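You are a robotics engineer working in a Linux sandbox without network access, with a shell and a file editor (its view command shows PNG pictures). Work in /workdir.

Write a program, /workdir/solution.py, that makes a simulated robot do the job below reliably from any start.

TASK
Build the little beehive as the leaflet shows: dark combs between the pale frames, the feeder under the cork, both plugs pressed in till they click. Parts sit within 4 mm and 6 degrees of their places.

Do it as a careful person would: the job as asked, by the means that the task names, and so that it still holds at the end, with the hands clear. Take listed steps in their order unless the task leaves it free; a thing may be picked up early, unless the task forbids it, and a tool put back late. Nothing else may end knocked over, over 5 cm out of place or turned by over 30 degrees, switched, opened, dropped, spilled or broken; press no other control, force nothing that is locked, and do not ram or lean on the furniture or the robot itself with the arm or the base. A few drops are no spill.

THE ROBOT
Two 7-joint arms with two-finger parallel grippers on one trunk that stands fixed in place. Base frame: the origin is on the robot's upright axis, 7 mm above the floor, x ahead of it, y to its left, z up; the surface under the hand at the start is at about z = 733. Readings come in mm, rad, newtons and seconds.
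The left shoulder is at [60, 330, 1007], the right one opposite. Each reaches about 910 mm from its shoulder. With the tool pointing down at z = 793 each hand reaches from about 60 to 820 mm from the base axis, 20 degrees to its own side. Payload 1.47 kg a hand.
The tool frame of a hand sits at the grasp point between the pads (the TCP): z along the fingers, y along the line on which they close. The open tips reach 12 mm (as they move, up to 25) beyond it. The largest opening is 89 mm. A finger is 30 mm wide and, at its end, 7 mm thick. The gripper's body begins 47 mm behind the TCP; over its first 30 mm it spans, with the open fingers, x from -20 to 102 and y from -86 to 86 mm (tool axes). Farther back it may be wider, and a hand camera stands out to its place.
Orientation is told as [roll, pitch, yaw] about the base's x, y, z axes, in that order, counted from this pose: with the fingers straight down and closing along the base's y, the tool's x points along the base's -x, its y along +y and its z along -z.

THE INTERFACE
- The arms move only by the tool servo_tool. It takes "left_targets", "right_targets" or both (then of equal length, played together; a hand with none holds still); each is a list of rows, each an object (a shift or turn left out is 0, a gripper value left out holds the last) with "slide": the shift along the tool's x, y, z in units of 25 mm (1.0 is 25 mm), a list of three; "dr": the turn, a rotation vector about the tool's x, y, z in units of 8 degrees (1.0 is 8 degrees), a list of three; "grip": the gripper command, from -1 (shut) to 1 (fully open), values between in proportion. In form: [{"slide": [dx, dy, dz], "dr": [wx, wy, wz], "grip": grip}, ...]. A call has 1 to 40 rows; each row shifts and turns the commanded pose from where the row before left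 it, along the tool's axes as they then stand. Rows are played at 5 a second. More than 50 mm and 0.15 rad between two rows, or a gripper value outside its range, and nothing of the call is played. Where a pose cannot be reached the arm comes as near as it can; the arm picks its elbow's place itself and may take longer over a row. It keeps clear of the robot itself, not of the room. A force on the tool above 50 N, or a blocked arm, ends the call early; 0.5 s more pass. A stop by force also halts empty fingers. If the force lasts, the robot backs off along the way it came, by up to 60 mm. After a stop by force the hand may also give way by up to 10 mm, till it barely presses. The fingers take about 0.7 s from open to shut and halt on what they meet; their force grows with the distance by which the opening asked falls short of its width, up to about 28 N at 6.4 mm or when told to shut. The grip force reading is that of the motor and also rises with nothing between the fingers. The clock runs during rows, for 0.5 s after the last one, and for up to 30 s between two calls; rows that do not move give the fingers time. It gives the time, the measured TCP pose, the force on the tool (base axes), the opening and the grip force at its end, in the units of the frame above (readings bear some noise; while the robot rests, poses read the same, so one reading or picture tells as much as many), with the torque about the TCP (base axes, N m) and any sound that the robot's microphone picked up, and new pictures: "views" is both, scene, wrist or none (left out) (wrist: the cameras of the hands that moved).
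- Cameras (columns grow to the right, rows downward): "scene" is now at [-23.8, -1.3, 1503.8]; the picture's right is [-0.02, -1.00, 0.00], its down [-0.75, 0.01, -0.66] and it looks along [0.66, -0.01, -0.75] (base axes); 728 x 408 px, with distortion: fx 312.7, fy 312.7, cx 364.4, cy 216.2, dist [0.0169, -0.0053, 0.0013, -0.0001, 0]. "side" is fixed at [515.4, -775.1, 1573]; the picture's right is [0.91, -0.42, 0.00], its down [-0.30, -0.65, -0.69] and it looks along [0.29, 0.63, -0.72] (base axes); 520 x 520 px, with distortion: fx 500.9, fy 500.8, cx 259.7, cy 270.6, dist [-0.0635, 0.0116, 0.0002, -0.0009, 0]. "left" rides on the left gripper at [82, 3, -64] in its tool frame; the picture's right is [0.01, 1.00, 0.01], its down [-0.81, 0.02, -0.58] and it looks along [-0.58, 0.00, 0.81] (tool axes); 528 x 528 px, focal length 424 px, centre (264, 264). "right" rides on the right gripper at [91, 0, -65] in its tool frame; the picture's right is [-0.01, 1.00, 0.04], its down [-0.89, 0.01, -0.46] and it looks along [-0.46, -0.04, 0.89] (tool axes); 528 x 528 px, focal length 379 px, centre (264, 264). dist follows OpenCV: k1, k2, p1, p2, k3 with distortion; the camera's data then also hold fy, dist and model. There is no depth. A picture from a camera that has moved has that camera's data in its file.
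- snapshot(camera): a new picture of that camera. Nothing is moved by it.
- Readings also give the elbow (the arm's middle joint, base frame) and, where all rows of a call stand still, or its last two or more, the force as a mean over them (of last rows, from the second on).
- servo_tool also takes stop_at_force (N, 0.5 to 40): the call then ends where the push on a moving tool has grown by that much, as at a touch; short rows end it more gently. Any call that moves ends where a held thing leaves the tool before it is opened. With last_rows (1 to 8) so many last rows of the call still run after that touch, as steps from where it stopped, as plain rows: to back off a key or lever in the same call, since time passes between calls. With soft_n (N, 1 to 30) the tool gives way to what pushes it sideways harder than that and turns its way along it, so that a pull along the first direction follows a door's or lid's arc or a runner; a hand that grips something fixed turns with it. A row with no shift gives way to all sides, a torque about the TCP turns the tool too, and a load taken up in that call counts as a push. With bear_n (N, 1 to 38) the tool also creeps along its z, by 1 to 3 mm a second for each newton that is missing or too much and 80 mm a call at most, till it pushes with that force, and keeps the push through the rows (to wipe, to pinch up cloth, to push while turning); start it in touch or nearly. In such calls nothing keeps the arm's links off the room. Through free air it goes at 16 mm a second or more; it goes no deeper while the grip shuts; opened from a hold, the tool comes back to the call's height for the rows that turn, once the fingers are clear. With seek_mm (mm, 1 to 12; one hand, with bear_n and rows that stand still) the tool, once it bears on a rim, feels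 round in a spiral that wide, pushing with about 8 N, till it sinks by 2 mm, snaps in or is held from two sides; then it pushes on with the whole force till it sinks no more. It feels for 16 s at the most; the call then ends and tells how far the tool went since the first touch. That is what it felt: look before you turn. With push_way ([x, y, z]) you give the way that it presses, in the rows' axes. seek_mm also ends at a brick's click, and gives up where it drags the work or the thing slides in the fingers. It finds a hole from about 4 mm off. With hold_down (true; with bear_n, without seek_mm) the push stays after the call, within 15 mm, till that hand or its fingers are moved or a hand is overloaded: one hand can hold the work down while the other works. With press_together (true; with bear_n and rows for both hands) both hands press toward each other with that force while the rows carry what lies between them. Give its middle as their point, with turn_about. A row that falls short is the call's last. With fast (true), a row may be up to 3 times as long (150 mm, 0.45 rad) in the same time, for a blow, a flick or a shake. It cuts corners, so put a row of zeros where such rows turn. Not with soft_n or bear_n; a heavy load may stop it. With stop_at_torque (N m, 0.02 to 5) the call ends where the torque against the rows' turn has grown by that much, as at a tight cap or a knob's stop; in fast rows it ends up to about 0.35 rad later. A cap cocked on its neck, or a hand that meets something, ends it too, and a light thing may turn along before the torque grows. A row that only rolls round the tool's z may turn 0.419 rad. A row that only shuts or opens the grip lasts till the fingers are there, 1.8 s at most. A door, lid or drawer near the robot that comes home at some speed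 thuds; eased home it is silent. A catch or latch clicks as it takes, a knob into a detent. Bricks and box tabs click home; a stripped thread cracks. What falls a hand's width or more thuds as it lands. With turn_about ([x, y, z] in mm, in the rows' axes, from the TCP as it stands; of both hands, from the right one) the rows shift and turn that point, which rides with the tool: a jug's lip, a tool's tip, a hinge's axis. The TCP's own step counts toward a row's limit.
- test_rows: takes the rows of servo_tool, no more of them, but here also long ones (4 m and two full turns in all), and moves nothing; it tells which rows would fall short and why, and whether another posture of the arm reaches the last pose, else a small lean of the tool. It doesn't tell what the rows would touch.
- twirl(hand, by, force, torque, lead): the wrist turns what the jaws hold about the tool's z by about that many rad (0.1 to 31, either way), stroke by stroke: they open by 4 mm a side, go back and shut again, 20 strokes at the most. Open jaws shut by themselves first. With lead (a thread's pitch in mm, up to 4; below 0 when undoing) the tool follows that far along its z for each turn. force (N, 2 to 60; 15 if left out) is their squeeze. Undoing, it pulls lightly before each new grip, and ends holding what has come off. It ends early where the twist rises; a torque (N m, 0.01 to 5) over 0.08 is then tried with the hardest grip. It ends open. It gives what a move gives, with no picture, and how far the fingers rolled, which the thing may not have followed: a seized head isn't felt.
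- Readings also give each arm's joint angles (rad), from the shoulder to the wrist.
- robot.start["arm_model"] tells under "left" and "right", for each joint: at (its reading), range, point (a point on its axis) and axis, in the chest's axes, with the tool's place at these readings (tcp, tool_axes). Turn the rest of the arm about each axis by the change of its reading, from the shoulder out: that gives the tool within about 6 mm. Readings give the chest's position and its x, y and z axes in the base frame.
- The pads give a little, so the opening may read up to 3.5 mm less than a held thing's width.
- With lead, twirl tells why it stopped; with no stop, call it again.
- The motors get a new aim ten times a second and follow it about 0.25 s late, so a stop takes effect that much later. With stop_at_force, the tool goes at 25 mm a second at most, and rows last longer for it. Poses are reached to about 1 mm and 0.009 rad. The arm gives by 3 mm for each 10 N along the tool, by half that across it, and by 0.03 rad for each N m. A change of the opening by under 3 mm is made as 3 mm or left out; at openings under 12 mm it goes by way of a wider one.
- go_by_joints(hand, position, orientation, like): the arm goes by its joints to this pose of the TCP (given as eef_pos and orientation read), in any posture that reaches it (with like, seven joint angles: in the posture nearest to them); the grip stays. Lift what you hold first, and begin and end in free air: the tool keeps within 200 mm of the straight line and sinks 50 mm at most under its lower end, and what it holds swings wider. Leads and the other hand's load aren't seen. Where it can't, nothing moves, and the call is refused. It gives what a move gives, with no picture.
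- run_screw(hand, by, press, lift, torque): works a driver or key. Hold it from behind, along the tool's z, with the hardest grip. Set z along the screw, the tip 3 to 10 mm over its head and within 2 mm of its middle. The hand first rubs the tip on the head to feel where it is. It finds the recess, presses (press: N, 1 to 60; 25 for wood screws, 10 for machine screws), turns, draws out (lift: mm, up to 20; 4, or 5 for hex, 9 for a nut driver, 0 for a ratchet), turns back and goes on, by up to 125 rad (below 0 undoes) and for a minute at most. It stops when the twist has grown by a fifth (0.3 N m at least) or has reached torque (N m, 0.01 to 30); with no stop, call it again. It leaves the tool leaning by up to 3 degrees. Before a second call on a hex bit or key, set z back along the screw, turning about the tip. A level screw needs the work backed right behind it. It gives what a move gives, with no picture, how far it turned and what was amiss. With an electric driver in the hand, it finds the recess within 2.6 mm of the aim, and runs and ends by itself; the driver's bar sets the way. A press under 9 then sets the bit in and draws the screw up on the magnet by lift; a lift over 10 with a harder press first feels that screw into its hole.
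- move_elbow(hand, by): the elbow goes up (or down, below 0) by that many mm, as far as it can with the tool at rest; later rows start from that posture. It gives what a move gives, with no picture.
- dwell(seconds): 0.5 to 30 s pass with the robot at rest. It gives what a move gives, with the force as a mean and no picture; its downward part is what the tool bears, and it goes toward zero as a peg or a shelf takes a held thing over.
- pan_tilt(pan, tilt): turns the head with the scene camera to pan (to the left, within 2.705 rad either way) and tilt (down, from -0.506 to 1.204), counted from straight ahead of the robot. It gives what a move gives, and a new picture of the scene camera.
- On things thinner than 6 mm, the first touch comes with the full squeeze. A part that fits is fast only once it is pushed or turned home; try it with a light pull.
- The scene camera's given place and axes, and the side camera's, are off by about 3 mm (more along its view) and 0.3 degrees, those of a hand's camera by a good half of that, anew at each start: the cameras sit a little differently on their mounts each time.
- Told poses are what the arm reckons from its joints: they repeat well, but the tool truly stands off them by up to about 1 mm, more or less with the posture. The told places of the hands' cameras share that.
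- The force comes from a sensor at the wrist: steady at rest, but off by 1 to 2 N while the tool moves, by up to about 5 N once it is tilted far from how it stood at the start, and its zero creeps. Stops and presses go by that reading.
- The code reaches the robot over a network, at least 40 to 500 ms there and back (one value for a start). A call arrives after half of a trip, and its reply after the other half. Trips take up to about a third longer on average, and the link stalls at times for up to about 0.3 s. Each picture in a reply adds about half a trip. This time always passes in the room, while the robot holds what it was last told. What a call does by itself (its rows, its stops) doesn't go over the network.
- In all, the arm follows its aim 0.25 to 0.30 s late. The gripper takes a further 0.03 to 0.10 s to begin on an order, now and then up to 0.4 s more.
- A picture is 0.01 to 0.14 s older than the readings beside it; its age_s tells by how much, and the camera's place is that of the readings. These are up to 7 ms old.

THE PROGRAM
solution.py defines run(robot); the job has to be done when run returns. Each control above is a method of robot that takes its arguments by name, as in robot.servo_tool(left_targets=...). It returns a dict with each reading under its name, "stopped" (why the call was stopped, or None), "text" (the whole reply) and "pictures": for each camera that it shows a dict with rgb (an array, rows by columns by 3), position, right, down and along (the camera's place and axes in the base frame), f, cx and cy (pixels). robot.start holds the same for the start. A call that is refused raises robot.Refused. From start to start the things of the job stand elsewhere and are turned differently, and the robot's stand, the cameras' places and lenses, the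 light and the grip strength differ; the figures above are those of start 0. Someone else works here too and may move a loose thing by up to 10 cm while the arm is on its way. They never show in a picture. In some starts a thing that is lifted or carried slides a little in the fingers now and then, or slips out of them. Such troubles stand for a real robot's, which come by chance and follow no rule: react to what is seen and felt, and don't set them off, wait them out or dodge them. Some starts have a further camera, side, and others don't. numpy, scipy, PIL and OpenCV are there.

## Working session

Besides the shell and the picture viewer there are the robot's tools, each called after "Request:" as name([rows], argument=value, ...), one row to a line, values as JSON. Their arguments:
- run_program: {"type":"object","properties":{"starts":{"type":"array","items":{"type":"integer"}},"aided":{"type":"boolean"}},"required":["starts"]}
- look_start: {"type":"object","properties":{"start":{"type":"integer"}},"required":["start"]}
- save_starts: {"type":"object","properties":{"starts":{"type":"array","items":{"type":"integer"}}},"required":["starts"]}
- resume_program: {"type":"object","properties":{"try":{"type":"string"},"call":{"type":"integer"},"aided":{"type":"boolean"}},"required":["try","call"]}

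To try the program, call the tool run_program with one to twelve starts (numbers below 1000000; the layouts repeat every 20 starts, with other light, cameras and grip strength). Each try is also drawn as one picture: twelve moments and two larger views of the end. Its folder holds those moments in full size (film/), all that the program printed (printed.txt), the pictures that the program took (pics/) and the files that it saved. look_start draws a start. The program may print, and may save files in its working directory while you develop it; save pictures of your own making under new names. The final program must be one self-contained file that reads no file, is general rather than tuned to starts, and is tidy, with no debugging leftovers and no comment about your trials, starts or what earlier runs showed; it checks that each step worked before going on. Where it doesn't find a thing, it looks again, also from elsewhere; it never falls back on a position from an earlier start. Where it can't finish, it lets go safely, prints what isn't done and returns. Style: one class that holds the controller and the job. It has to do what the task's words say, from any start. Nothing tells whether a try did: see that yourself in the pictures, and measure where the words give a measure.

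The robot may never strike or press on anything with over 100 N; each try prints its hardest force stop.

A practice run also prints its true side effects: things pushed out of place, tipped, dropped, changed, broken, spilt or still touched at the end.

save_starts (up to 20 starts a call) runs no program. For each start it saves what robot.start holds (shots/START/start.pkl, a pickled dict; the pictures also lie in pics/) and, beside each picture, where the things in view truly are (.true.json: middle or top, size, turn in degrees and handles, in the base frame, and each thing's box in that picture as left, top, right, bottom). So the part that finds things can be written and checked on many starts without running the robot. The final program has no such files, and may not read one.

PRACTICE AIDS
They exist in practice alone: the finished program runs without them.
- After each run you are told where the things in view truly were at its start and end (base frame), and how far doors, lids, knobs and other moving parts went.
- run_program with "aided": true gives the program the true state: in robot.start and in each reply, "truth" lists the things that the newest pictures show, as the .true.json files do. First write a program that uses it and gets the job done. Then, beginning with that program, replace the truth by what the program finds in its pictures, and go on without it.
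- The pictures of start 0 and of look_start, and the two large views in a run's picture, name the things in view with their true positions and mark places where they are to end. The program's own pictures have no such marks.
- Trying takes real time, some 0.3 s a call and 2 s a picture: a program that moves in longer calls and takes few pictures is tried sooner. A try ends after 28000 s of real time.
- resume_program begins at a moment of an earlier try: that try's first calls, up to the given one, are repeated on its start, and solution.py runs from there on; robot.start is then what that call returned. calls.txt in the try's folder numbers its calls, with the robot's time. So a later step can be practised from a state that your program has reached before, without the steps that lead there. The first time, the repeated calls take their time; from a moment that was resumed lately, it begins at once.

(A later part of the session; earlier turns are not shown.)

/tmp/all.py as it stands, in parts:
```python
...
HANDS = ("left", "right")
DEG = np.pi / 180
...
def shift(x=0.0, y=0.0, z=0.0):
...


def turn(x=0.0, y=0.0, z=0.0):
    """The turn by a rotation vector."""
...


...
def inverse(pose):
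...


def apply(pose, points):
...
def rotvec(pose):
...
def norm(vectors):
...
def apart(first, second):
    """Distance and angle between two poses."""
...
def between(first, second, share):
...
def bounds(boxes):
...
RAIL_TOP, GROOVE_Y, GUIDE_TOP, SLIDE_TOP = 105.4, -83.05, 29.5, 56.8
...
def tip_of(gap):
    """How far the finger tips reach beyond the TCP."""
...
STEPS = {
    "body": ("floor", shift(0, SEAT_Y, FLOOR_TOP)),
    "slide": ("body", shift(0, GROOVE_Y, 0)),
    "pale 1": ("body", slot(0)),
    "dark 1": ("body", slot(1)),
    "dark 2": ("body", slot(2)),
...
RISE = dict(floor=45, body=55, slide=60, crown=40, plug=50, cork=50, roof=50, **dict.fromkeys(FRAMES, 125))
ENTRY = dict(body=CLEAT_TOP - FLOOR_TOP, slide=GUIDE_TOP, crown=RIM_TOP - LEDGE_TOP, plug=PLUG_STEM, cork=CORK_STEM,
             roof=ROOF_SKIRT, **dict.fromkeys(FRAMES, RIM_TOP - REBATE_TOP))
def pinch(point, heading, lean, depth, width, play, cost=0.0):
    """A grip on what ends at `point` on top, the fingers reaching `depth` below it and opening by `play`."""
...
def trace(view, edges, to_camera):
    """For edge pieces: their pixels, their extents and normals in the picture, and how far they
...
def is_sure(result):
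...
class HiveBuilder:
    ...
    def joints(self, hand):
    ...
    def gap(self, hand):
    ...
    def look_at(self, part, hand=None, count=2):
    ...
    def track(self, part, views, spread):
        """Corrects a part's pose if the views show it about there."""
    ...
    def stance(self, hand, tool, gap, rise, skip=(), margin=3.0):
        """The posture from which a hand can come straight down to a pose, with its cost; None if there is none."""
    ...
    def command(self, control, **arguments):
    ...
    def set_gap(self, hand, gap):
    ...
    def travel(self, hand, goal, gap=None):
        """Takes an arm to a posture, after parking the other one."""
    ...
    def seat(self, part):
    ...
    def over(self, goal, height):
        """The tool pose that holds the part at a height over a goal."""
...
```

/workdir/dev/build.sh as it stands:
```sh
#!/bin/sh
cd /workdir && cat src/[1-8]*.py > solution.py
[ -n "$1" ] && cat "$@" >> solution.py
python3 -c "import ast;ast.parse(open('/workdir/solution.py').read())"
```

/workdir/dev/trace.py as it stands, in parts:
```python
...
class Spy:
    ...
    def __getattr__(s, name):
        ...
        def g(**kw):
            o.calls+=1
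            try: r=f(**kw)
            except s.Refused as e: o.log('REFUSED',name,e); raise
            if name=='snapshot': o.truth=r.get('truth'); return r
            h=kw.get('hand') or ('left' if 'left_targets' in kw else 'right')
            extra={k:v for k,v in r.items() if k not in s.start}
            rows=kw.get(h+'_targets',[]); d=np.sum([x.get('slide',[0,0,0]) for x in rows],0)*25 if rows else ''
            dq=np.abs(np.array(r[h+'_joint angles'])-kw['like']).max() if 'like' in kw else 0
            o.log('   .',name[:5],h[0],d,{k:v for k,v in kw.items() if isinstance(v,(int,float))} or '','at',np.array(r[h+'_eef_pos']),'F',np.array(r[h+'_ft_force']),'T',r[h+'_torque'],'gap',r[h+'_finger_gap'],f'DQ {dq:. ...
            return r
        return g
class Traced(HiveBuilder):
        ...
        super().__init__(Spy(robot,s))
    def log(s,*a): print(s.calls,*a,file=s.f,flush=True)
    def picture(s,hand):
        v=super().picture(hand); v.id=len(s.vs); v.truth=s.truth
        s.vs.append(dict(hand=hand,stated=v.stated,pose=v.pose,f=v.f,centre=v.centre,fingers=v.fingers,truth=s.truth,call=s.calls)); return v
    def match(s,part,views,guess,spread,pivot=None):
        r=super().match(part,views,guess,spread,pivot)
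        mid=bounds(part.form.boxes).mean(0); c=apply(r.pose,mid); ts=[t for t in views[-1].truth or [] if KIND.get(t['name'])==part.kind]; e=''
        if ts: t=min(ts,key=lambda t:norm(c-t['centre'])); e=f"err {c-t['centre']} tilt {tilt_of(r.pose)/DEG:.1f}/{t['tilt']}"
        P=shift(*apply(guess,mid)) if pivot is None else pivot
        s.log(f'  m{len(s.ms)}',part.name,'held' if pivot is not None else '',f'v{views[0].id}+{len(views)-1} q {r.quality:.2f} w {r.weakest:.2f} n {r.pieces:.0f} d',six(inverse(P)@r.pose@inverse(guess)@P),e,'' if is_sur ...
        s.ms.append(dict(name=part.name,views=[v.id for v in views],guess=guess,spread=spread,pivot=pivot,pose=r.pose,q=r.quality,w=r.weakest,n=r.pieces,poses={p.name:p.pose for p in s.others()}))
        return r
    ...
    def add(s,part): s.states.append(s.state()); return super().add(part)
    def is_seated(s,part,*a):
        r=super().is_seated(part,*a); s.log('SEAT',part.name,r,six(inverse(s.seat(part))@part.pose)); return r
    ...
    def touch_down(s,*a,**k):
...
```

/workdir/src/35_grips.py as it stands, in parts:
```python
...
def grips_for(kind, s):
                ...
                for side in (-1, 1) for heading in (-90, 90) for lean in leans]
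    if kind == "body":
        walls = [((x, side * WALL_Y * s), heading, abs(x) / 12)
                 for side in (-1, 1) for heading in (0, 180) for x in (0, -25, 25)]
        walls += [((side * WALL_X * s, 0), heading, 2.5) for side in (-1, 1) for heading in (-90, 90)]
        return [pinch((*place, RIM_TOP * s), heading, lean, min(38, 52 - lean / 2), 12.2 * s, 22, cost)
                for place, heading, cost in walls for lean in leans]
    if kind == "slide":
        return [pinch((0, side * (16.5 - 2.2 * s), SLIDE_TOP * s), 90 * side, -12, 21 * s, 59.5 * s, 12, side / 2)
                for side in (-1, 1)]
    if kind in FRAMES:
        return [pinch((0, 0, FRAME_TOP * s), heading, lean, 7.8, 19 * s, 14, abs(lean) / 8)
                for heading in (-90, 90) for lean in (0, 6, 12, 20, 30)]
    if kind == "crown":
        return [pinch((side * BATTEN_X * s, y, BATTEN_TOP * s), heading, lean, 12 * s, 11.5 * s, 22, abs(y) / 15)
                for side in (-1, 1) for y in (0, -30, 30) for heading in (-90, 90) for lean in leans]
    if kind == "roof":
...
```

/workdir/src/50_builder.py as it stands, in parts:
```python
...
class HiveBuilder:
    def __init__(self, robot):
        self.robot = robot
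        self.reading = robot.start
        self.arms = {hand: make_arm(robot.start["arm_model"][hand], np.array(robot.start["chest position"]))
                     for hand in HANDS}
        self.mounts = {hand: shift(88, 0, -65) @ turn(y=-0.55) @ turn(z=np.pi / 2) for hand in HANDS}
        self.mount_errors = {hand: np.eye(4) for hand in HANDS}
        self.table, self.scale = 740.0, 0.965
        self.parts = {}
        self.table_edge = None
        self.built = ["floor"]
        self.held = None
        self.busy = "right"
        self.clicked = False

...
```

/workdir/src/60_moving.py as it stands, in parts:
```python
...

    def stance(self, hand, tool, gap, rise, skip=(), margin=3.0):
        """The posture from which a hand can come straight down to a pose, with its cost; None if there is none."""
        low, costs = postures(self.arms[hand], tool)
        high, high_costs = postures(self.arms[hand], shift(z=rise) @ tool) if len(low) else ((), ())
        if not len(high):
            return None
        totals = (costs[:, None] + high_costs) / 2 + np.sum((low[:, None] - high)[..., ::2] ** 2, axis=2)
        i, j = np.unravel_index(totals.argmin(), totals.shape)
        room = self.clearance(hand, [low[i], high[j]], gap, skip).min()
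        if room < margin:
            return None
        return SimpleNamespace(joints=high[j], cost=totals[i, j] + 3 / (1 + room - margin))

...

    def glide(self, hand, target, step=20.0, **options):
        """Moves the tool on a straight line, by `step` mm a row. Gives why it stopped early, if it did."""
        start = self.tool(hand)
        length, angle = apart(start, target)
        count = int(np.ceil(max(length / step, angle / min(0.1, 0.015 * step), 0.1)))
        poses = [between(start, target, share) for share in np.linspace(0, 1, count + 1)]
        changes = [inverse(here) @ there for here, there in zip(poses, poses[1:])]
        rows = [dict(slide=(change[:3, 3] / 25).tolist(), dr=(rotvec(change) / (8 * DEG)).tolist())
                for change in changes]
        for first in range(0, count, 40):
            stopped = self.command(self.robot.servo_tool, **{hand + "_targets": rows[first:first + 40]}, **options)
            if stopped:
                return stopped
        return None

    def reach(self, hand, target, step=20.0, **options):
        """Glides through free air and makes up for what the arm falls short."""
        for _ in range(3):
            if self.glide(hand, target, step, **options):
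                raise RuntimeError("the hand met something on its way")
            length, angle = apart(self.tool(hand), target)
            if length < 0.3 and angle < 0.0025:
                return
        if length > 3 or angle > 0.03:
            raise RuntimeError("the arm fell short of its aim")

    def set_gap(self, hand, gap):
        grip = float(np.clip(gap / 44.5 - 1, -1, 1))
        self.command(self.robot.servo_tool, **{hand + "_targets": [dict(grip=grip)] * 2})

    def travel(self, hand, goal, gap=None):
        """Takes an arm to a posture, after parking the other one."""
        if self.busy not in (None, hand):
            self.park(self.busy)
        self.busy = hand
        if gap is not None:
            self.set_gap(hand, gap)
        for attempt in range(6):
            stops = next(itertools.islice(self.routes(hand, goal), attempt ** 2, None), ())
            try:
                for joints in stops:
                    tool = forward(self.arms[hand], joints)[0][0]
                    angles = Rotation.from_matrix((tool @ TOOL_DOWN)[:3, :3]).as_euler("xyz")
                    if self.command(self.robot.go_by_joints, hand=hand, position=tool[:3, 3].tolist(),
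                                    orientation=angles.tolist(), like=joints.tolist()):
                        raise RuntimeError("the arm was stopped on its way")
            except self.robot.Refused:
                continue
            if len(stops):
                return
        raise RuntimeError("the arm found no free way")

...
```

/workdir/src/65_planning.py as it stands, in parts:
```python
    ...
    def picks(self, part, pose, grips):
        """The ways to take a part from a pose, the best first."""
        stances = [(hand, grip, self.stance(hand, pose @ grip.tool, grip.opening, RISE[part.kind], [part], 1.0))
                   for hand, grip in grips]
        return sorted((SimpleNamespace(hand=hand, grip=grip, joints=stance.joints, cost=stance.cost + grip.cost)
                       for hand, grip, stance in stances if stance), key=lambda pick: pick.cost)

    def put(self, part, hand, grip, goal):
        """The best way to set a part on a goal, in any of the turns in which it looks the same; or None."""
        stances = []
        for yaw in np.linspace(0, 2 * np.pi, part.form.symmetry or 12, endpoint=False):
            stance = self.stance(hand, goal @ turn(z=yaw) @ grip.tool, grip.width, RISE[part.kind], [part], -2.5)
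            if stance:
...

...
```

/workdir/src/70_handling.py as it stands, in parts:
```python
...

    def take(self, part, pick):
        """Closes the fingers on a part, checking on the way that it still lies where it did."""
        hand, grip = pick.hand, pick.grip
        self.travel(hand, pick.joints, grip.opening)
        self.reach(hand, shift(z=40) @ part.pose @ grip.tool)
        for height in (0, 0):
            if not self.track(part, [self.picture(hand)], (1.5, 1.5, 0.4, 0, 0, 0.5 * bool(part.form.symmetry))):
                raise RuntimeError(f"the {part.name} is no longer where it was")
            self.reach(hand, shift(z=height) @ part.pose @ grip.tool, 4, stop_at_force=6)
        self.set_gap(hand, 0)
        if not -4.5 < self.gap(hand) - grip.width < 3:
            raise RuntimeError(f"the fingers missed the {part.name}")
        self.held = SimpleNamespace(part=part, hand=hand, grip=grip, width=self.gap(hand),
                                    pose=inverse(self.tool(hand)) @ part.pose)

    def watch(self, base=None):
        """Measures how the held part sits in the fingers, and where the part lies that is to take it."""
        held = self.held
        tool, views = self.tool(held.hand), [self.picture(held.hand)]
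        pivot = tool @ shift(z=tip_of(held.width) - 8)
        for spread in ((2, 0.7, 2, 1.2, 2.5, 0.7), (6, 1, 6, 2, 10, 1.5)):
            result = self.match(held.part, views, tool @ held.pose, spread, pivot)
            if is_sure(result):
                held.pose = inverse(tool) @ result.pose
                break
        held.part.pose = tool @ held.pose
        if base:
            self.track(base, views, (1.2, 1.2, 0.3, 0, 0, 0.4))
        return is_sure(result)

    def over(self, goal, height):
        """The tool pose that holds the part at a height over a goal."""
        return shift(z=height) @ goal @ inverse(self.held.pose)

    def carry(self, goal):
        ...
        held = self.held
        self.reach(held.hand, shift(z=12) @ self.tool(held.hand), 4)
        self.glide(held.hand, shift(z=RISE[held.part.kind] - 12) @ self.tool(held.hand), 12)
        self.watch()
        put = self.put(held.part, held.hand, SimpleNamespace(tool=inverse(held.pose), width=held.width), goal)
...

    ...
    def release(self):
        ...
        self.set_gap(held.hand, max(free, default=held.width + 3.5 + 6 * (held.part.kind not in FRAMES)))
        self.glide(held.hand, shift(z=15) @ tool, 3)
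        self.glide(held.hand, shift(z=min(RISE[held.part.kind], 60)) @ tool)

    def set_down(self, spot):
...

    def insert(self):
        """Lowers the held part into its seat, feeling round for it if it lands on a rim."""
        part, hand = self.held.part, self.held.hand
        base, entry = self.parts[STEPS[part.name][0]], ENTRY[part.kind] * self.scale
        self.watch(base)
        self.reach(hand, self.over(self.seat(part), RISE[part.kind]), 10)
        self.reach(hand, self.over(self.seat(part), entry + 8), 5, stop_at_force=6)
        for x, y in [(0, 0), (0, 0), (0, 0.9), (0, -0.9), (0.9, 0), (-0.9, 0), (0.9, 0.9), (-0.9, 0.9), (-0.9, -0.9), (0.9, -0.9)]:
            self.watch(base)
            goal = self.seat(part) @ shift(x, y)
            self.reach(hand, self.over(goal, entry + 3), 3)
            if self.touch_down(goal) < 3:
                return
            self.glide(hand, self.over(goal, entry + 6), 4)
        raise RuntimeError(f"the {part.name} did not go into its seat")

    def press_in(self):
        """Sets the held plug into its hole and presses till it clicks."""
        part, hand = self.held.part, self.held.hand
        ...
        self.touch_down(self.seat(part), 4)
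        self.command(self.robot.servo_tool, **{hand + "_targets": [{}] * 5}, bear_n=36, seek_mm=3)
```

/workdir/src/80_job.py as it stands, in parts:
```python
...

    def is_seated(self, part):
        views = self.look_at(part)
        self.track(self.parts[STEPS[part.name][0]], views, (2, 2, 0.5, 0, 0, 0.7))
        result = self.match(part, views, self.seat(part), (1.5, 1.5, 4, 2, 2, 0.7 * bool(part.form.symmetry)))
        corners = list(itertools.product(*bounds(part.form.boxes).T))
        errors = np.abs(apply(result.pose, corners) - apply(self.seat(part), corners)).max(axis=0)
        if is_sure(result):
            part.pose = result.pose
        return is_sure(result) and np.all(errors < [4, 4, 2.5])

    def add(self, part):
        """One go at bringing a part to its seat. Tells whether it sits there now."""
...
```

```bash
cd /workdir && cat runs/011_start19/log.txt
```

```text
zero at [-0.13 -0.15 -0.3 ] [0. 0. 0.] minus cmd [-0.13 -0.15 -0.3 ] [0. 0. 0.]
zero at [-0.05 -0.22 -0.2 ] [0. 0. 0.] minus cmd [-0.05 -0.22 -0.2 ] [0. 0. 0.]
zero at [-0.05 -0.22 -0.2 ] [0. 0. 0.] minus cmd [-0.05 -0.22 -0.2 ] [0. 0. 0.]
x+.2 at [-0.05 -0.22 -0.2 ] [0. 0. 0.] minus cmd [-0.25 -0.22 -0.2 ] [0. 0. 0.]
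x+.2 at [-0.05 -0.22 -0.2 ] [0. 0. 0.] minus cmd [-0.45 -0.22 -0.2 ] [0. 0. 0.]
x+.2 at [ 1.5  -0.08 -0.2 ] [0. 0. 0.] minus cmd [ 0.9  -0.08 -0.2 ] [0. 0. 0.]
x+.2 at [ 1.36 -0.1  -0.2 ] [0. 0. 0.] minus cmd [ 0.56 -0.1  -0.2 ] [0. 0. 0.]
x+.2 at [ 1.42 -0.02 -0.2 ] [0. 0. 0.] minus cmd [ 0.42 -0.02 -0.2 ] [0. 0. 0.]
x+.2 at [ 1.42 -0.02 -0.2 ] [0. 0. 0.] minus cmd [ 0.22 -0.02 -0.2 ] [0. 0. 0.]
x+.2 at [ 1.42 -0.02 -0.2 ] [0. 0. 0.] minus cmd [ 0.02 -0.02 -0.2 ] [0. 0. 0.]
x+.2 at [ 1.36 -0.1  -0.2 ] [0. 0. 0.] minus cmd [-0.24 -0.1  -0.2 ] [0. 0. 0.]
x+.2 at [ 1.36 -0.1  -0.2 ] [0. 0. 0.] minus cmd [-0.44 -0.1  -0.2 ] [0. 0. 0.]
x+.2 at [ 2.97  0.11 -0.2 ] [0. 0. 0.] minus cmd [ 0.97  0.11 -0.2 ] [0. 0. 0.]
x-.2 at [ 2.83  0.1  -0.2 ] [0. 0. 0.] minus cmd [ 1.03  0.1  -0.2 ] [0. 0. 0.]
x-.2 at [ 1.34  0.04 -0.2 ] [0. 0. 0.] minus cmd [-0.26  0.04 -0.2 ] [0. 0. 0.]
x-.2 at [ 1.49  0.06 -0.2 ] [0. 0. 0.] minus cmd [ 0.09  0.06 -0.2 ] [0. 0. 0.]
x-.2 at [ 1.49  0.06 -0.2 ] [0. 0. 0.] minus cmd [ 0.29  0.06 -0.2 ] [0. 0. 0.]
x-.2 at [ 1.49  0.06 -0.2 ] [0. 0. 0.] minus cmd [ 0.49  0.06 -0.2 ] [0. 0. 0.]
x-.2 at [ 1.49  0.06 -0.2 ] [0. 0. 0.] minus cmd [ 0.69  0.06 -0.2 ] [0. 0. 0.]
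x-.2 at [ 1.49  0.06 -0.2 ] [0. 0. 0.] minus cmd [ 0.89  0.06 -0.2 ] [0. 0. 0.]
x-.2 at [ 1.49  0.06 -0.2 ] [0. 0. 0.] minus cmd [ 1.09  0.06 -0.2 ] [0. 0. 0.]
x-.2 at [-0.04 -0.36 -0.2 ] [-0.    0.06 -0.  ] minus cmd [-0.24 -0.36 -0.2 ] [-0.    0.06 -0.  ]
x-.2 at [ 0.02 -0.28 -0.1 ] [0. 0. 0.] minus cmd [ 0.02 -0.28 -0.1 ] [0. 0. 0.]
z+-5 at [ 0.09 -0.2   5.  ] [0. 0. 0.] minus cmd [ 0.09 -0.2   0.  ] [0. 0. 0.]
z+-5 at [-0.1  -0.43  0.  ] [0. 0. 0.] minus cmd [-0.1  -0.43  0.  ] [0. 0. 0.]
z+-5 at [-0.04 -0.35  4.7 ] [0. 0. 0.] minus cmd [-0.04 -0.35 -0.3 ] [0. 0. 0.]
z+-5 at [ 0.54  0.33 -0.  ] [-0.    0.06 -0.  ] minus cmd [ 0.54  0.33 -0.  ] [-0.    0.06 -0.  ]
z+-5 at [0.48 0.26 4.9 ] [0. 0. 0.] minus cmd [ 0.48  0.26 -0.1 ] [0. 0. 0.]
z+-5 at [0.12 0.29 0.1 ] [-0.    0.06 -0.  ] minus cmd [0.12 0.29 0.1 ] [-0.    0.06 -0.  ]
z+-5 at [0.2  0.24 5.2 ] [0. 0. 0.] minus cmd [0.2  0.24 0.2 ] [0. 0. 0.]
z+-5 at [ 0.68 -0.44 -0.3 ] [-0.    0.06 -0.  ] minus cmd [ 0.68 -0.44 -0.3 ] [-0.    0.06 -0.  ]
z+-5 pad at [ 0.32 -0.39  4.9 ] [0. 0. 0.] minus cmd [ 0.32 -0.39 -0.1 ] [0. 0. 0.]
z+-5 pad at [-0.05 -0.22 -0.1 ] [0. 0. 0.] minus cmd [-0.05 -0.22 -0.1 ] [0. 0. 0.]
z+-5 pad at [ 0.26 -0.47  4.7 ] [0. 0. 0.] minus cmd [ 0.26 -0.47 -0.3 ] [0. 0. 0.]
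z+-5 pad at [ 0.33 -0.54  0.5 ] [0. 0. 0.] minus cmd [ 0.33 -0.54  0.5 ] [0. 0. 0.]
z+-5 pad at [ 0.35 -0.67  4.5 ] [0. 0. 0.] minus cmd [ 0.35 -0.67 -0.5 ] [0. 0. 0.]
z+-5 pad at [ 0.25 -0.47  0.1 ] [0. 0. 0.] minus cmd [ 0.25 -0.47  0.1 ] [0. 0. 0.]
z+-5 pad at [ 0.26 -0.46  5.  ] [0. 0. 0.] minus cmd [ 0.26 -0.46  0.  ] [0. 0. 0.]
z+-5 pad at [0.63 0.13 0.1 ] [0. 0. 0.] minus cmd [0.63 0.13 0.1 ] [0. 0. 0.]
z+2 at [ 0.13 -0.62  2.2 ] [0. 0. 0.] minus cmd [ 0.13 -0.62  0.2 ] [0. 0. 0.]
z+2 at [ 0.33 -0.53  4.3 ] [0. 0. 0.] minus cmd [ 0.33 -0.53  0.3 ] [0. 0. 0.]
z+2 at [ 0.32 -0.39  6.2 ] [0. 0. 0.] minus cmd [ 0.32 -0.39  0.2 ] [0. 0. 0.]
z+2 at [ 0.61 -0.36  8.2 ] [0. 0. 0.] minus cmd [ 0.61 -0.36  0.2 ] [0. 0. 0.]
z+2 at [-0.01  0.3  10.4 ] [0. 0. 0.] minus cmd [-0.01  0.3   0.4 ] [0. 0. 0.]
z+2 at [ 0.13  0.32 12.3 ] [0. 0. 0.] minus cmd [0.13 0.32 0.3 ] [0. 0. 0.]
z+2 at [ 0.41  0.35 14.5 ] [0. 0. 0.] minus cmd [0.41 0.35 0.5 ] [0. 0. 0.]
z+2 at [ 0.64  0.16 16.1 ] [0. 0. 0.] minus cmd [0.64 0.16 0.1 ] [0. 0. 0.]
rot at [ 0.58  0.08 16.1 ] [0. 0. 0.] minus cmd [0.58 0.08 0.1 ] [-0.1  0.   0. ]
rot at [ 0.58  0.08 16.1 ] [0. 0. 0.] minus cmd [0.58 0.08 0.1 ] [0. 0. 0.]
rot at [ 0.58  0.08 16.1 ] [0. 0. 0.] minus cmd [0.58 0.08 0.1 ] [-0.1  0.   0. ]
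rot at [ 0.58  0.08 16.1 ] [0. 0. 0.] minus cmd [0.58 0.08 0.1 ] [0. 0. 0.]
rot at [ 0.58  0.08 16.1 ] [0. 0. 0.] minus cmd [0.58 0.08 0.1 ] [-0.1  0.   0. ]
rot at [ 0.58  0.08 16.1 ] [0. 0. 0.] minus cmd [0.58 0.08 0.1 ] [0. 0. 0.]
z-2 sf at [ 0.27  0.33 13.7 ] [-0.    0.06 -0.  ] minus cmd [ 0.27  0.33 -0.3 ] [-0.    0.06 -0.  ]
z-2 sf at [-0.    0.16 11.9 ] [-0.    0.06 -0.  ] minus cmd [-0.    0.16 -0.1 ] [-0.    0.06 -0.  ]
z-2 sf at [ 0.06  0.24 10.2 ] [-0.    0.06 -0.  ] minus cmd [0.06 0.24 0.2 ] [-0.    0.06 -0.  ]
z-2 sf at [0.12 0.31 7.9 ] [-0.    0.06 -0.  ] minus cmd [ 0.12  0.31 -0.1 ] [-0.    0.06 -0.  ]
z-2 sf at [ 0.57 -0.72  5.9 ] [-0.    0.06 -0.  ] minus cmd [ 0.57 -0.72 -0.1 ] [-0.    0.06 -0.  ]
z-2 sf at [ 0.31 -0.25  3.7 ] [-0.    0.06 -0.  ] minus cmd [ 0.31 -0.25 -0.3 ] [-0.    0.06 -0.  ]
time: 84.3
left_eef_pos: [450.1, 0.1, 946.3]
left_orientation: [-0.002, 0.0, 2.442]
left_ft_force: [0.2, 0.1, 0.2]
left_torque: [-0.03, 0.04, 0.0]
left_finger_gap: 88.8
left_grasp_force: 0.1
left_joint angles: [0.738, 0.155, -0.038, 1.913, 0.005, 1.073, -0.002]
left_elbow: [133.0, 266.1, 1287.9]
right_eef_pos: [249.7, -600.4, 1100.4]
right_orientation: [-0.002, 0.0, 2.266]
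right_ft_force: [-0.1, -0.2, 0.0]
right_torque: [0.04, -0.02, -0.01]
right_finger_gap: 88.8
right_grasp_force: 0.1
right_joint angles: [-0.906, -0.494, -0.04, 2.122, -0.017, 1.511, -0.065]
right_elbow: [1.0, -259.1, 1290.0]
left joints allow a turn about the tool's z of: [3.142, -3.142]
chest position: [-0.0, 0.1, 1007.2]
chest axes: [[1.0, 0.0, 0.0], [0.0, 1.0, 0.0], [0.0, 0.0, 1.0]]
head pan, tilt: [0.037, 0.958]
```

```bash
cd /workdir; sed -n '/TAKE/,$p' runs/010_start3/log.txt | grep -v "  \. " | cut -c1-150 | head -60
```

```text
38 TAKE floor right cost 0.1 lean 0 width 9.4 t 69.8
44   m38 floor  v18+0 q 0.54 w 0.53 n 101 d [-0.4  0.1  0.4  0.   0.  -0.2] err [-0.7 -0.3  0. ] tilt 0.0/0 
48   m39 floor  v19+0 q 0.54 w 0.52 n 82 d [ 0.4 -0.2 -0.2  0.   0.   0.4] err [-0.3 -0.5 -0.2] tilt 0.0/0 
62   m40 floor  v20+1 q 0.61 w 0.56 n 391 d [-0.1 -1.4  0.6 -0.   0.  -0. ] err [-0.5 -0.8 -0.1] tilt 0.3/0 
66   m41 body  v22+1 q 0.81 w 0.76 n 1030 d [ 0.   0.1 -0.2  0.   0.   0. ] err [-0.1 -0.1 -0.2] tilt 0.0/0 
66 TAKE body right cost 0.4 lean 25 width 11.5 t 108.4
72   m42 body  v24+0 q 0.67 w 0.62 n 195 d [0.  0.3 0.1 0.  0.  0. ] err [-0.   0.2 -0. ] tilt 0.0/0 
76   m43 body  v25+0 q 0.63 w 0.41 n 149 d [ 0.1 -0.4 -0.1  0.   0.  -0. ] err [ 0.1 -0.2 -0.2] tilt 0.0/0 
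85   m44 body held v26+0 q 0.66 w 0.44 n 133 d [-0.2  0.6  0.  -0.3 -0.2  0.1] err [ 0.2 -0.2 -0.2] tilt 0.2/0 
89   m45 body held v27+0 q 0.73 w 0.37 n 133 d [ 0.4 -0.2  0.1 -0.1  0.1  0. ] err [-0.1  0.2 -0. ] tilt 0.4/0 
89   m46 floor  v27+0 q 0.55 w 0.56 n 96 d [-0.3  0.2  0.2  0.   0.  -0.1] err [-0.8 -0.5  0. ] tilt 0.3/0 
96   m47 body held v28+0 q 0.70 w 0.30 n 133 d [-0.1  0.   0.6  0.  -0.2 -0. ] err [-0.7 -0.2 -0.8] tilt 0.6/0 
96   m48 floor  v28+0 q 0.50 w 0.48 n 63 d [ 0.7  0.5 -0.1 -0.   0.  -0.2] err [-0.1 -0.  -0.1] tilt 0.3/0 
100  DOWN body left 1.5
108   m49 floor  v29+1 q 0.65 w 0.61 n 192 d [-0.6 -0.7 -0.5  0.   0.   0.4] err [-0.7 -0.7 -0.5] tilt 0.3/0 
108   m50 body  v29+1 q 0.82 w 0.74 n 935 d [ 0.7  0.6  2.1  0.1 -0.3 -0.2] err [-0.1  0.1  0.5] tilt 0.1/0 
108 SEAT body False [ 1.2  0.4  2.1  0.  -0.3 -0.2]
112   m51 body  v31+1 q 0.75 w 0.67 n 935 d [-0.   0.1 -0.5  0.  -0.   0. ] err [-0.1  0.2 -0. ] tilt 0.1/0 
112 TAKE body left cost 0.1 lean 0 width 11.5 t 163.2
119   m52 body  v33+0 q 0.60 w 0.38 n 176 d [ 0.6  0.6 -0.1  0.  -0.  -0.1] err [ 0.5  0.7 -0.1] tilt 0.1/0 
123   m53 body  v34+0 q 0.52 w 0.25 n 99 d [ 0.3  0.1 -0.1  0.  -0.  -0.1] err [ 0.7  0.8 -0.2] tilt 0.1/0 
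132   m54 body held v35+0 q 0.63 w 0.24 n 94 d [ 0.6 -0.   0.  -0.  -0.2 -0.1] err [ 0.4  0.  -1.1] tilt 0.5/0 
134   m55 body held v36+0 q 0.62 w 0.20 n 93 d [ 0.1  0.2  0.1 -0.1  0.   0. ] err [-0.2  0.5 -0.1] tilt 0.4/1 
134   m56 floor  v36+0 q 0.54 w 0.45 n 94 d [ 0.6  1.7 -0.2 -0.  -0.  -0.5] err [ 0.9 -0.  -0.7] tilt 0.3/0 
141   m57 body held v37+0 q 0.63 w 0.23 n 92 d [-0.1  0.1 -0.3 -0.1 -0.2  0. ] err [ 0.1  0.  -0.9] tilt 0.2/0 
141   m58 floor  v37+0 q 0.56 w 0.56 n 62 d [ 0.1  0.4 -0.   0.   0.   0.2] err [ 1.   0.4 -0.8] tilt 0.3/0 
145  DOWN body left 1.9
153   m59 floor  v38+1 q 0.56 w 0.52 n 235 d [ 0.3 -0.6 -0.9 -0.  -0.  -0.1] err [ 1.2 -0.1 -1.6] tilt 0.3/0 
153   m60 body  v38+1 q 0.58 w 0.53 n 1029 d [-0.8  0.   3.2 -0.  -0.1 -0. ] err [0.4 0.1 0.6] tilt 0.2/0 
153 SEAT body False [-0.7  0.2  3.2 -0.1 -0.1 -0. ]
157   m61 body  v40+1 q 0.61 w 0.57 n 1025 d [-0.  -0.  -0.1  0.   0.   0. ] err [0.3 0.  0.5] tilt 0.2/0 
157 TAKE body right cost 0.1 lean 0 width 11.5 t 216.5
164   m62 body  v42+0 q 0.61 w 0.41 n 159 d [-0.1 -0.  -0.2 -0.  -0.   0. ] err [0.2 0.  0.3] tilt 0.2/0 
168   m63 body  v43+0 q 0.54 w 0.22 n 70 d [-0.9 -0.1 -0.6 -0.  -0.   0. ] err [-0.7 -0.1 -0.3] tilt 0.2/0 
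177   m64 body held v44+0 q 0.59 w 0.16 n 76 d [-0.2 -0.   1.5  0.3 -0.2 -0.3] err [-1.3 -0.3 -1.5] tilt 0.3/0 UNSURE
177   m65 body held v44+0 q 0.60 w 0.22 n 76 d [-0.6 -0.   1.5  0.2  0.  -0.3] err [-1.6 -0.4 -1.3] tilt 0.2/0 
179   m66 body held v45+0 q 0.57 w 0.20 n 78 d [ 1.9  0.  -1.5  0.3 -0.2 -0. ] err [ 0.3 -0.1 -0.8] tilt 0.5/0 UNSURE
179   m67 body held v45+0 q 0.67 w 0.27 n 79 d [ 2.9  0.  -1.2  0.4 -0.7 -0. ] err [ 1.   0.2 -1.3] tilt 1.0/0 
179   m68 floor  v45+0 q 0.57 w 0.59 n 71 d [-1.6 -0.6  0.6  0.   0.   0. ] err [-0.4 -0.7 -1. ] tilt 0.3/0 
186   m69 body held v46+0 q 0.65 w 0.32 n 75 d [-2.1  0.   0.3 -0.2  0.7 -0. ] err [-1.1 -0.9 -0.8] tilt 0.5/1 
186   m70 floor  v46+0 q 0.58 w 0.59 n 53 d [ 0.3  0.9  0.2 -0.  -0.  -0.1] err [-0.1  0.2 -0.8] tilt 0.3/0 
190  DOWN body left 0.8
198   m71 floor  v47+1 q 0.62 w 0.56 n 249 d [-0.   0.  -0.7 -0.  -0.   0.3] err [-0.1  0.2 -1.5] tilt 0.3/0 
198   m72 body  v47+1 q 0.80 w 0.74 n 993 d [ 0.2  0.1  3.2  0.2 -0.2 -0.3] err [-0.1  0.4  0.6] tilt 0.1/0 
198 SEAT body False [ 0.4  0.1  3.2  0.1 -0.2 -0.3]
202   m73 body  v49+1 q 0.74 w 0.65 n 985 d [-0.2 -0.3 -0.2 -0.  -0.   0. ] err [-0.3  0.1  0.4] tilt 0.1/0 
202 TAKE body right cost 0.1 lean 0 width 11.5 t 271.9
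208   m74 body  v51+0 q 0.64 w 0.43 n 152 d [ 0.4  0.5  0.  -0.  -0.  -0. ] err [0.1 0.6 0.4] tilt 0.1/0 
212   m75 body  v52+0 q 0.53 w 0.34 n 78 d [ 0.  -0.1 -0.4 -0.  -0.  -0. ] err [ 0.1  0.5 -0. ] tilt 0.1/0 
221   m76 body held v53+0 q 0.64 w 0.22 n 78 d [-0.8  0.3  1.5  0.1 -0.5 -0.3] err [-0.4 -0.4 -1.8] tilt 0.7/0 
223   m77 body held v54+0 q 0.65 w 0.23 n 78 d [ 0.2 -0.1  0.4 -0.   0.   0. ] err [-0.3 -0.2 -1.6] tilt 0.7/0 
223   m78 floor  v54+0 q 0.59 w 0.63 n 69 d [-0.1 -0.4  0.4 -0.  -0.  -0. ] err [-0.2 -0.2 -1.1] tilt 0.3/0 
230   m79 body held v55+0 q 0.68 w 0.28 n 77 d [-0.3  0.5  0.3 -0.1  0.1 -0. ] err [-1.2 -0.3 -1.9] tilt 0.4/0 
230   m80 floor  v55+0 q 0.59 w 0.63 n 54 d [-0.4  0.6  0.2 -0.  -0.  -0. ] err [-0.6  0.4 -0.9] tilt 0.3/0 
234  DOWN body left 0.2
242   m81 floor  v56+1 q 0.67 w 0.63 n 233 d [ 1.3 -0.4 -0.4  0.   0.   0.2] err [ 0.7  0.  -1.4] tilt 0.3/0 
242   m82 body  v56+1 q 0.81 w 0.75 n 985 d [-1.1  0.4  3.   0.2 -0.2 -0.1] err [-0.5 -0.4  0.6] tilt 0.0/0 
242 SEAT body False [-0.7  0.8  3.   0.1 -0.3 -0.1]
```

```bash
cd /workdir && cat > dev/ed.py <<'E'
import glob
def sub(a,b,n=1):
    hits=[(f,open(f).read()) for f in sorted(glob.glob('/workdir/src/*.py'))+['/workdir/dev/trace.py']]
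    c=sum(s.count(a) for f,s in hits)
    assert c==n,(c,a)
    for f,s in hits:
        if a in s: open(f,'w').write(s.replace(a,b))
def func(name,new):
    """replace a def (method or function) in src by name"""
    import re
    done=0
    for f in sorted(glob.glob('/workdir/src/*.py')):
        L=open(f).read().split('\n')
        for i,l in enumerate(L):
            m=re.match(r'( {0,4})def '+name+r'\(',l)
            if m:
                ind=len(m.group(1)); j=i+1
                while j<len(L) and (not L[j].strip() or len(L[j])-len(L[j].lstrip())>ind): j+=1
                while not L[j-1].strip(): j-=1
                new_l=new.strip('\n').split('\n') if new.strip() else []
                L[i:j+(0 if new_l else 1)]=new_l; open(f,'w').write('\n'.join(L)); done+=1; break
    assert done==1,(name,done)
E
cd dev && python3 - <<'E'
from ed import *
sub('''        self.table, self.scale = 740.0, 0.965
''','''        self.aims = {hand: self.tool(hand) for hand in HANDS}
        self.table, self.scale = 740.0, 0.965
''')
func('glide','''
    def glide(self, hand, target, step=20.0, **options):
        """Moves the tool on a straight line, by `step` mm a row. Gives why it stopped early, if it did."""
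        start = self.aims[hand]
        length, angle = apart(start, target)
        count = int(np.ceil(max(length / step, angle / min(0.1, 0.015 * step), 0.1)))
        poses = [between(start, target, share) for share in np.linspace(0, 1, count + 1)]
        changes = [inverse(here) @ there for here, there in zip(poses, poses[1:])]
        rows = [dict(slide=(change[:3, 3] / 25).tolist(), dr=(rotvec(change) / (8 * DEG)).tolist())
                for change in changes]
        for first in range(0, count, 40):
            stopped = self.servo(hand, rows[first:first + 40], poses[min(first + 40, count)], **options)
            if stopped:
                return stopped
        return None
''')
func('command','''
    def note(self, reply, hand, aim):
        """Takes in the reply to a move, after which the hand is told to be at `aim`."""
        self.reading = reply
        self.aims[hand] = self.tool(hand) if reply["stopped"] or aim is None else aim
        self.clicked |= "click" in reply["text"]
        if self.held and self.gap(hand) < 0.55 * self.held.width:
            lost, self.held = self.held.part, None
            raise RuntimeError(f"the {lost.name} slipped out of the fingers")
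        return reply["stopped"]

    def servo(self, hand, rows, aim, **options):
        return self.note(self.robot.servo_tool(**{hand + "_targets": rows}, **options), hand, aim)
''')
func('reach','''
    def reach(self, hand, target, step=20.0, **options):
        """Glides through free air and makes up for what the arm sags or falls short."""
        for _ in range(3):
            if self.glide(hand, target, step, **options):
                raise RuntimeError("the hand met something on its way")
            length, angle = apart(self.tool(hand), target)
            if length < 1.2 and angle < 0.005:
                return
            self.aims[hand] = self.tool(hand)
        if length > 4 or angle > 0.03:
            raise RuntimeError("the arm fell short of its aim")
''')
sub('''self.command(self.robot.servo_tool, **{hand + "_targets": [dict(grip=grip)] * 2})''','''self.servo(hand, [dict(grip=grip)] * 2, self.aims[hand])''')
sub('''                    if self.command(self.robot.go_by_joints, hand=hand, position=tool[:3, 3].tolist(),
                                    orientation=angles.tolist(), like=joints.tolist()):
''','''                    if self.note(self.robot.go_by_joints(hand=hand, position=tool[:3, 3].tolist(),
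                                                         orientation=angles.tolist(), like=joints.tolist()), hand, tool):
''')
sub('''self.command(self.robot.servo_tool, **{hand + "_targets": [{}] * 5}, bear_n=36, seek_mm=3)''','''self.servo(hand, [{}] * 5, None, bear_n=36, seek_mm=3)''')
sub('def stance(self, hand, tool, gap, rise,','def stance(self, hand, tool, gap, away,')
sub('shift(z=rise) @ tool) if len(low)','shift(*away) @ tool) if len(low)')
sub('can come straight down to a pose, with its cost; None if there is none."""','comes straight to a pose from `away` off it, with its cost; or None."""')
sub('grip.opening, RISE[part.kind], [part], 1.0)','grip.opening, (0, 0, RISE[part.kind]), [part], 1.0)')
sub('''        stances = []
        for yaw in''','''        stances, away = [], goal[:3, :3] @ [0, -30 * (part.kind == "slide"), RISE[part.kind]]
        for yaw in''')
sub('grip.width, RISE[part.kind], [part], -2.5)','grip.width, away, [part], -2.5)')
sub('''pinch((0, side * (16.5 - 2.2 * s), SLIDE_TOP * s), 90 * side, -12, 21 * s''','''pinch((0, side * (16.7 - 2.2 * s), SLIDE_TOP * s), 90 * side, -8, 21 * s''')
func('take','''
    def take(self, part, pick):
        """Closes the fingers on a part, checking on the way that it still lies where it did."""
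        hand, grip = pick.hand, pick.grip
        self.travel(hand, pick.joints, grip.opening)
        self.reach(hand, shift(z=40) @ part.pose @ grip.tool)
        for _ in range(2):
            if not self.track(part, [self.picture(hand)], (1, 1, 0.3, 0, 0, 0.4 * bool(part.form.symmetry))):
                raise RuntimeError(f"the {part.name} is no longer where it was")
            if apart(self.tool(hand), part.pose @ grip.tool)[0] > 2:
                self.reach(hand, part.pose @ grip.tool, 4, stop_at_force=6)
        self.set_gap(hand, 0)
        if not -4.5 < self.gap(hand) - grip.width < 3:
            raise RuntimeError(f"the fingers missed the {part.name}")
        self.held = SimpleNamespace(part=part, hand=hand, grip=grip, width=self.gap(hand), pose=inverse(grip.tool))
''')
func('watch','''
    def watch(self, base=None):
        """Measures how the held part sits in the fingers, and where the part lies that is to take it."""
        held = self.held
        tool, views = self.tool(held.hand), [self.picture(held.hand)]
        pivot = tool @ shift(z=tip_of(held.width) - 8)
        result = self.match(held.part, views, tool @ held.pose, (1, 0.5, 1, 0.7, 1, 0.5), pivot)
        if not is_sure(result) or norm(result.values) > 2.5:
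            slid = self.match(held.part, views, tool @ held.pose, (6, 1, 6, 2, 8, 1), pivot)
            slid = self.match(held.part, views, slid.pose, (3, 0.5, 3, 1, 2, 0.5), pivot)
            result = max(result, slid, key=lambda result: result.quality)
        if is_sure(result):
            held.pose = inverse(tool) @ result.pose
        held.part.pose = tool @ held.pose
        if base:
            self.track(base, views, (1, 1, 0.3, 0, 0, 0.3))
        return is_sure(result)
''')
func('insert','''
    def insert(self):
        """Lowers the held part into its seat, feeling round for it if it lands on a rim."""
        part, hand = self.held.part, self.held.hand
        base, entry = self.parts[STEPS[part.name][0]], ENTRY[part.kind] * self.scale
        off_wall = part.kind == "slide"
        self.watch(base)
        self.reach(hand, self.over(self.seat(part) @ shift(y=-30 * off_wall), RISE[part.kind]), 10)
        self.reach(hand, self.over(self.seat(part) @ shift(y=-4 * off_wall), entry + 8), 5, stop_at_force=6)
        for x, y in [(0, 0), (0, 0), (0, 0.9), (0, -0.9), (0.9, 0), (-0.9, 0), (0.9, 0.9), (-0.9, 0.9), (-0.9, -0.9), (0.9, -0.9)]:
            self.watch(base)
            goal = self.seat(part) @ shift(x, y) @ turn(x=1.5 * DEG * off_wall)
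            self.reach(hand, self.over(goal, entry + 3), 3)
            if self.touch_down(goal) < min(entry / 2, 4):
                return
            self.glide(hand, self.over(goal, entry + 7), 4)
        raise RuntimeError(f"the {part.name} did not go into its seat")
''')
sub('''        self.reach(held.hand, shift(z=12) @ self.tool(held.hand), 4)
        self.glide(held.hand, shift(z=RISE[held.part.kind] - 12) @ self.tool(held.hand), 12)
''','''        self.glide(held.hand, shift(z=12) @ self.aims[held.hand], 4)
        self.glide(held.hand, shift(z=RISE[held.part.kind] - 12) @ self.aims[held.hand], 12)
''')
sub('''        self.glide(held.hand, shift(z=15) @ tool, 3)
        self.glide(held.hand, shift(z=min(RISE[held.part.kind], 60)) @ tool)
''','''        self.glide(held.hand, shift(z=15) @ self.aims[held.hand], 3)
        self.glide(held.hand, shift(z=10) @ self.aims[held.hand] @ shift(z=-35))
''')
func('is_seated','''
    def is_seated(self, part):
        views = self.look_at(part)
        self.track(self.parts[STEPS[part.name][0]], views, (2, 2, 1.5, 0.2, 0.2, 0.7))
        result = self.match(part, views, self.seat(part), (1.5, 1.5, 4, 2, 2, 0.7 * bool(part.form.symmetry)))
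        corners = list(itertools.product(*bounds(part.form.boxes).T))
        errors = np.abs(apply(result.pose, corners) - apply(self.seat(part), corners)).max(axis=0)
        if is_sure(result):
            part.pose = result.pose
        return is_sure(result) and np.all(errors < [4, 4, min(4, 0.45 * ENTRY[part.kind])])
''')
sub('''            extra={k:v for k,v in r.items() if k not in s.start}
''','''            extra={k:v for k,v in r.items() if k not in s.start and 'mean' not in k and 'joints allow' not in k and 'stopped in' not in k}
''')
sub("""            o.log('   .',name[:5],h[0],d,{k:v for k,v in kw.items() if isinstance(v,(int,float))} or '','at',np.array(r[h+'_eef_pos']),'F',np.array(r[h+'_ft_force']),'T',r[h+'_torque'],'gap',r[h+'_finger_gap'],f'DQ {dq:.2f}' if dq>.15 else '',r['stopped'] or '',extra or '')
""","""            o.line=('   .',name[0]+h[0],d,*[f'{k[:4]}{v:g}' for k,v in kw.items() if isinstance(v,(int,float))],'at',np.array(r[h+'_eef_pos']),'F',np.array(r[h+'_ft_force']),'g',r[h+'_finger_gap'],f'DQ {dq:.2f}' if dq>.15 else '',(r['stopped'] or '').split(';')[0].split(': ')[-1].replace('the force on the tool changed by as much as was asked','TOUCH'),extra or '')
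""")
sub("""    def picture(s,hand):
""","""    def note(s,reply,hand,aim):
        s.reading=reply; s.log(*s.line,*(('off',np.r_[s.tool(hand)[:3,3]-aim[:3,3],apart(aim,s.tool(hand))[1]/DEG]) if aim is not None else ())); return super().note(reply,hand,aim)
    def picture(s,hand):
""")
sub("""    def log(s,*a): print(s.calls,*a,file=s.f,flush=True)""","""    def log(s,*a): print(s.calls,*['['+' '.join(f'{y+0:g}' for y in x.round(1))+']' if isinstance(x,np.ndarray) else x for x in a if not (isinstance(x,str) and not x)],file=s.f,flush=True)""")
sub('''e=f"err {c-t['centre']} tilt''','''e=f"err {' '.join(f'{y:.1f}' for y in c-t['centre'])} tilt''')
E
cd .. && sh dev/build.sh dev/trace.py
```

```text
(no output)
```

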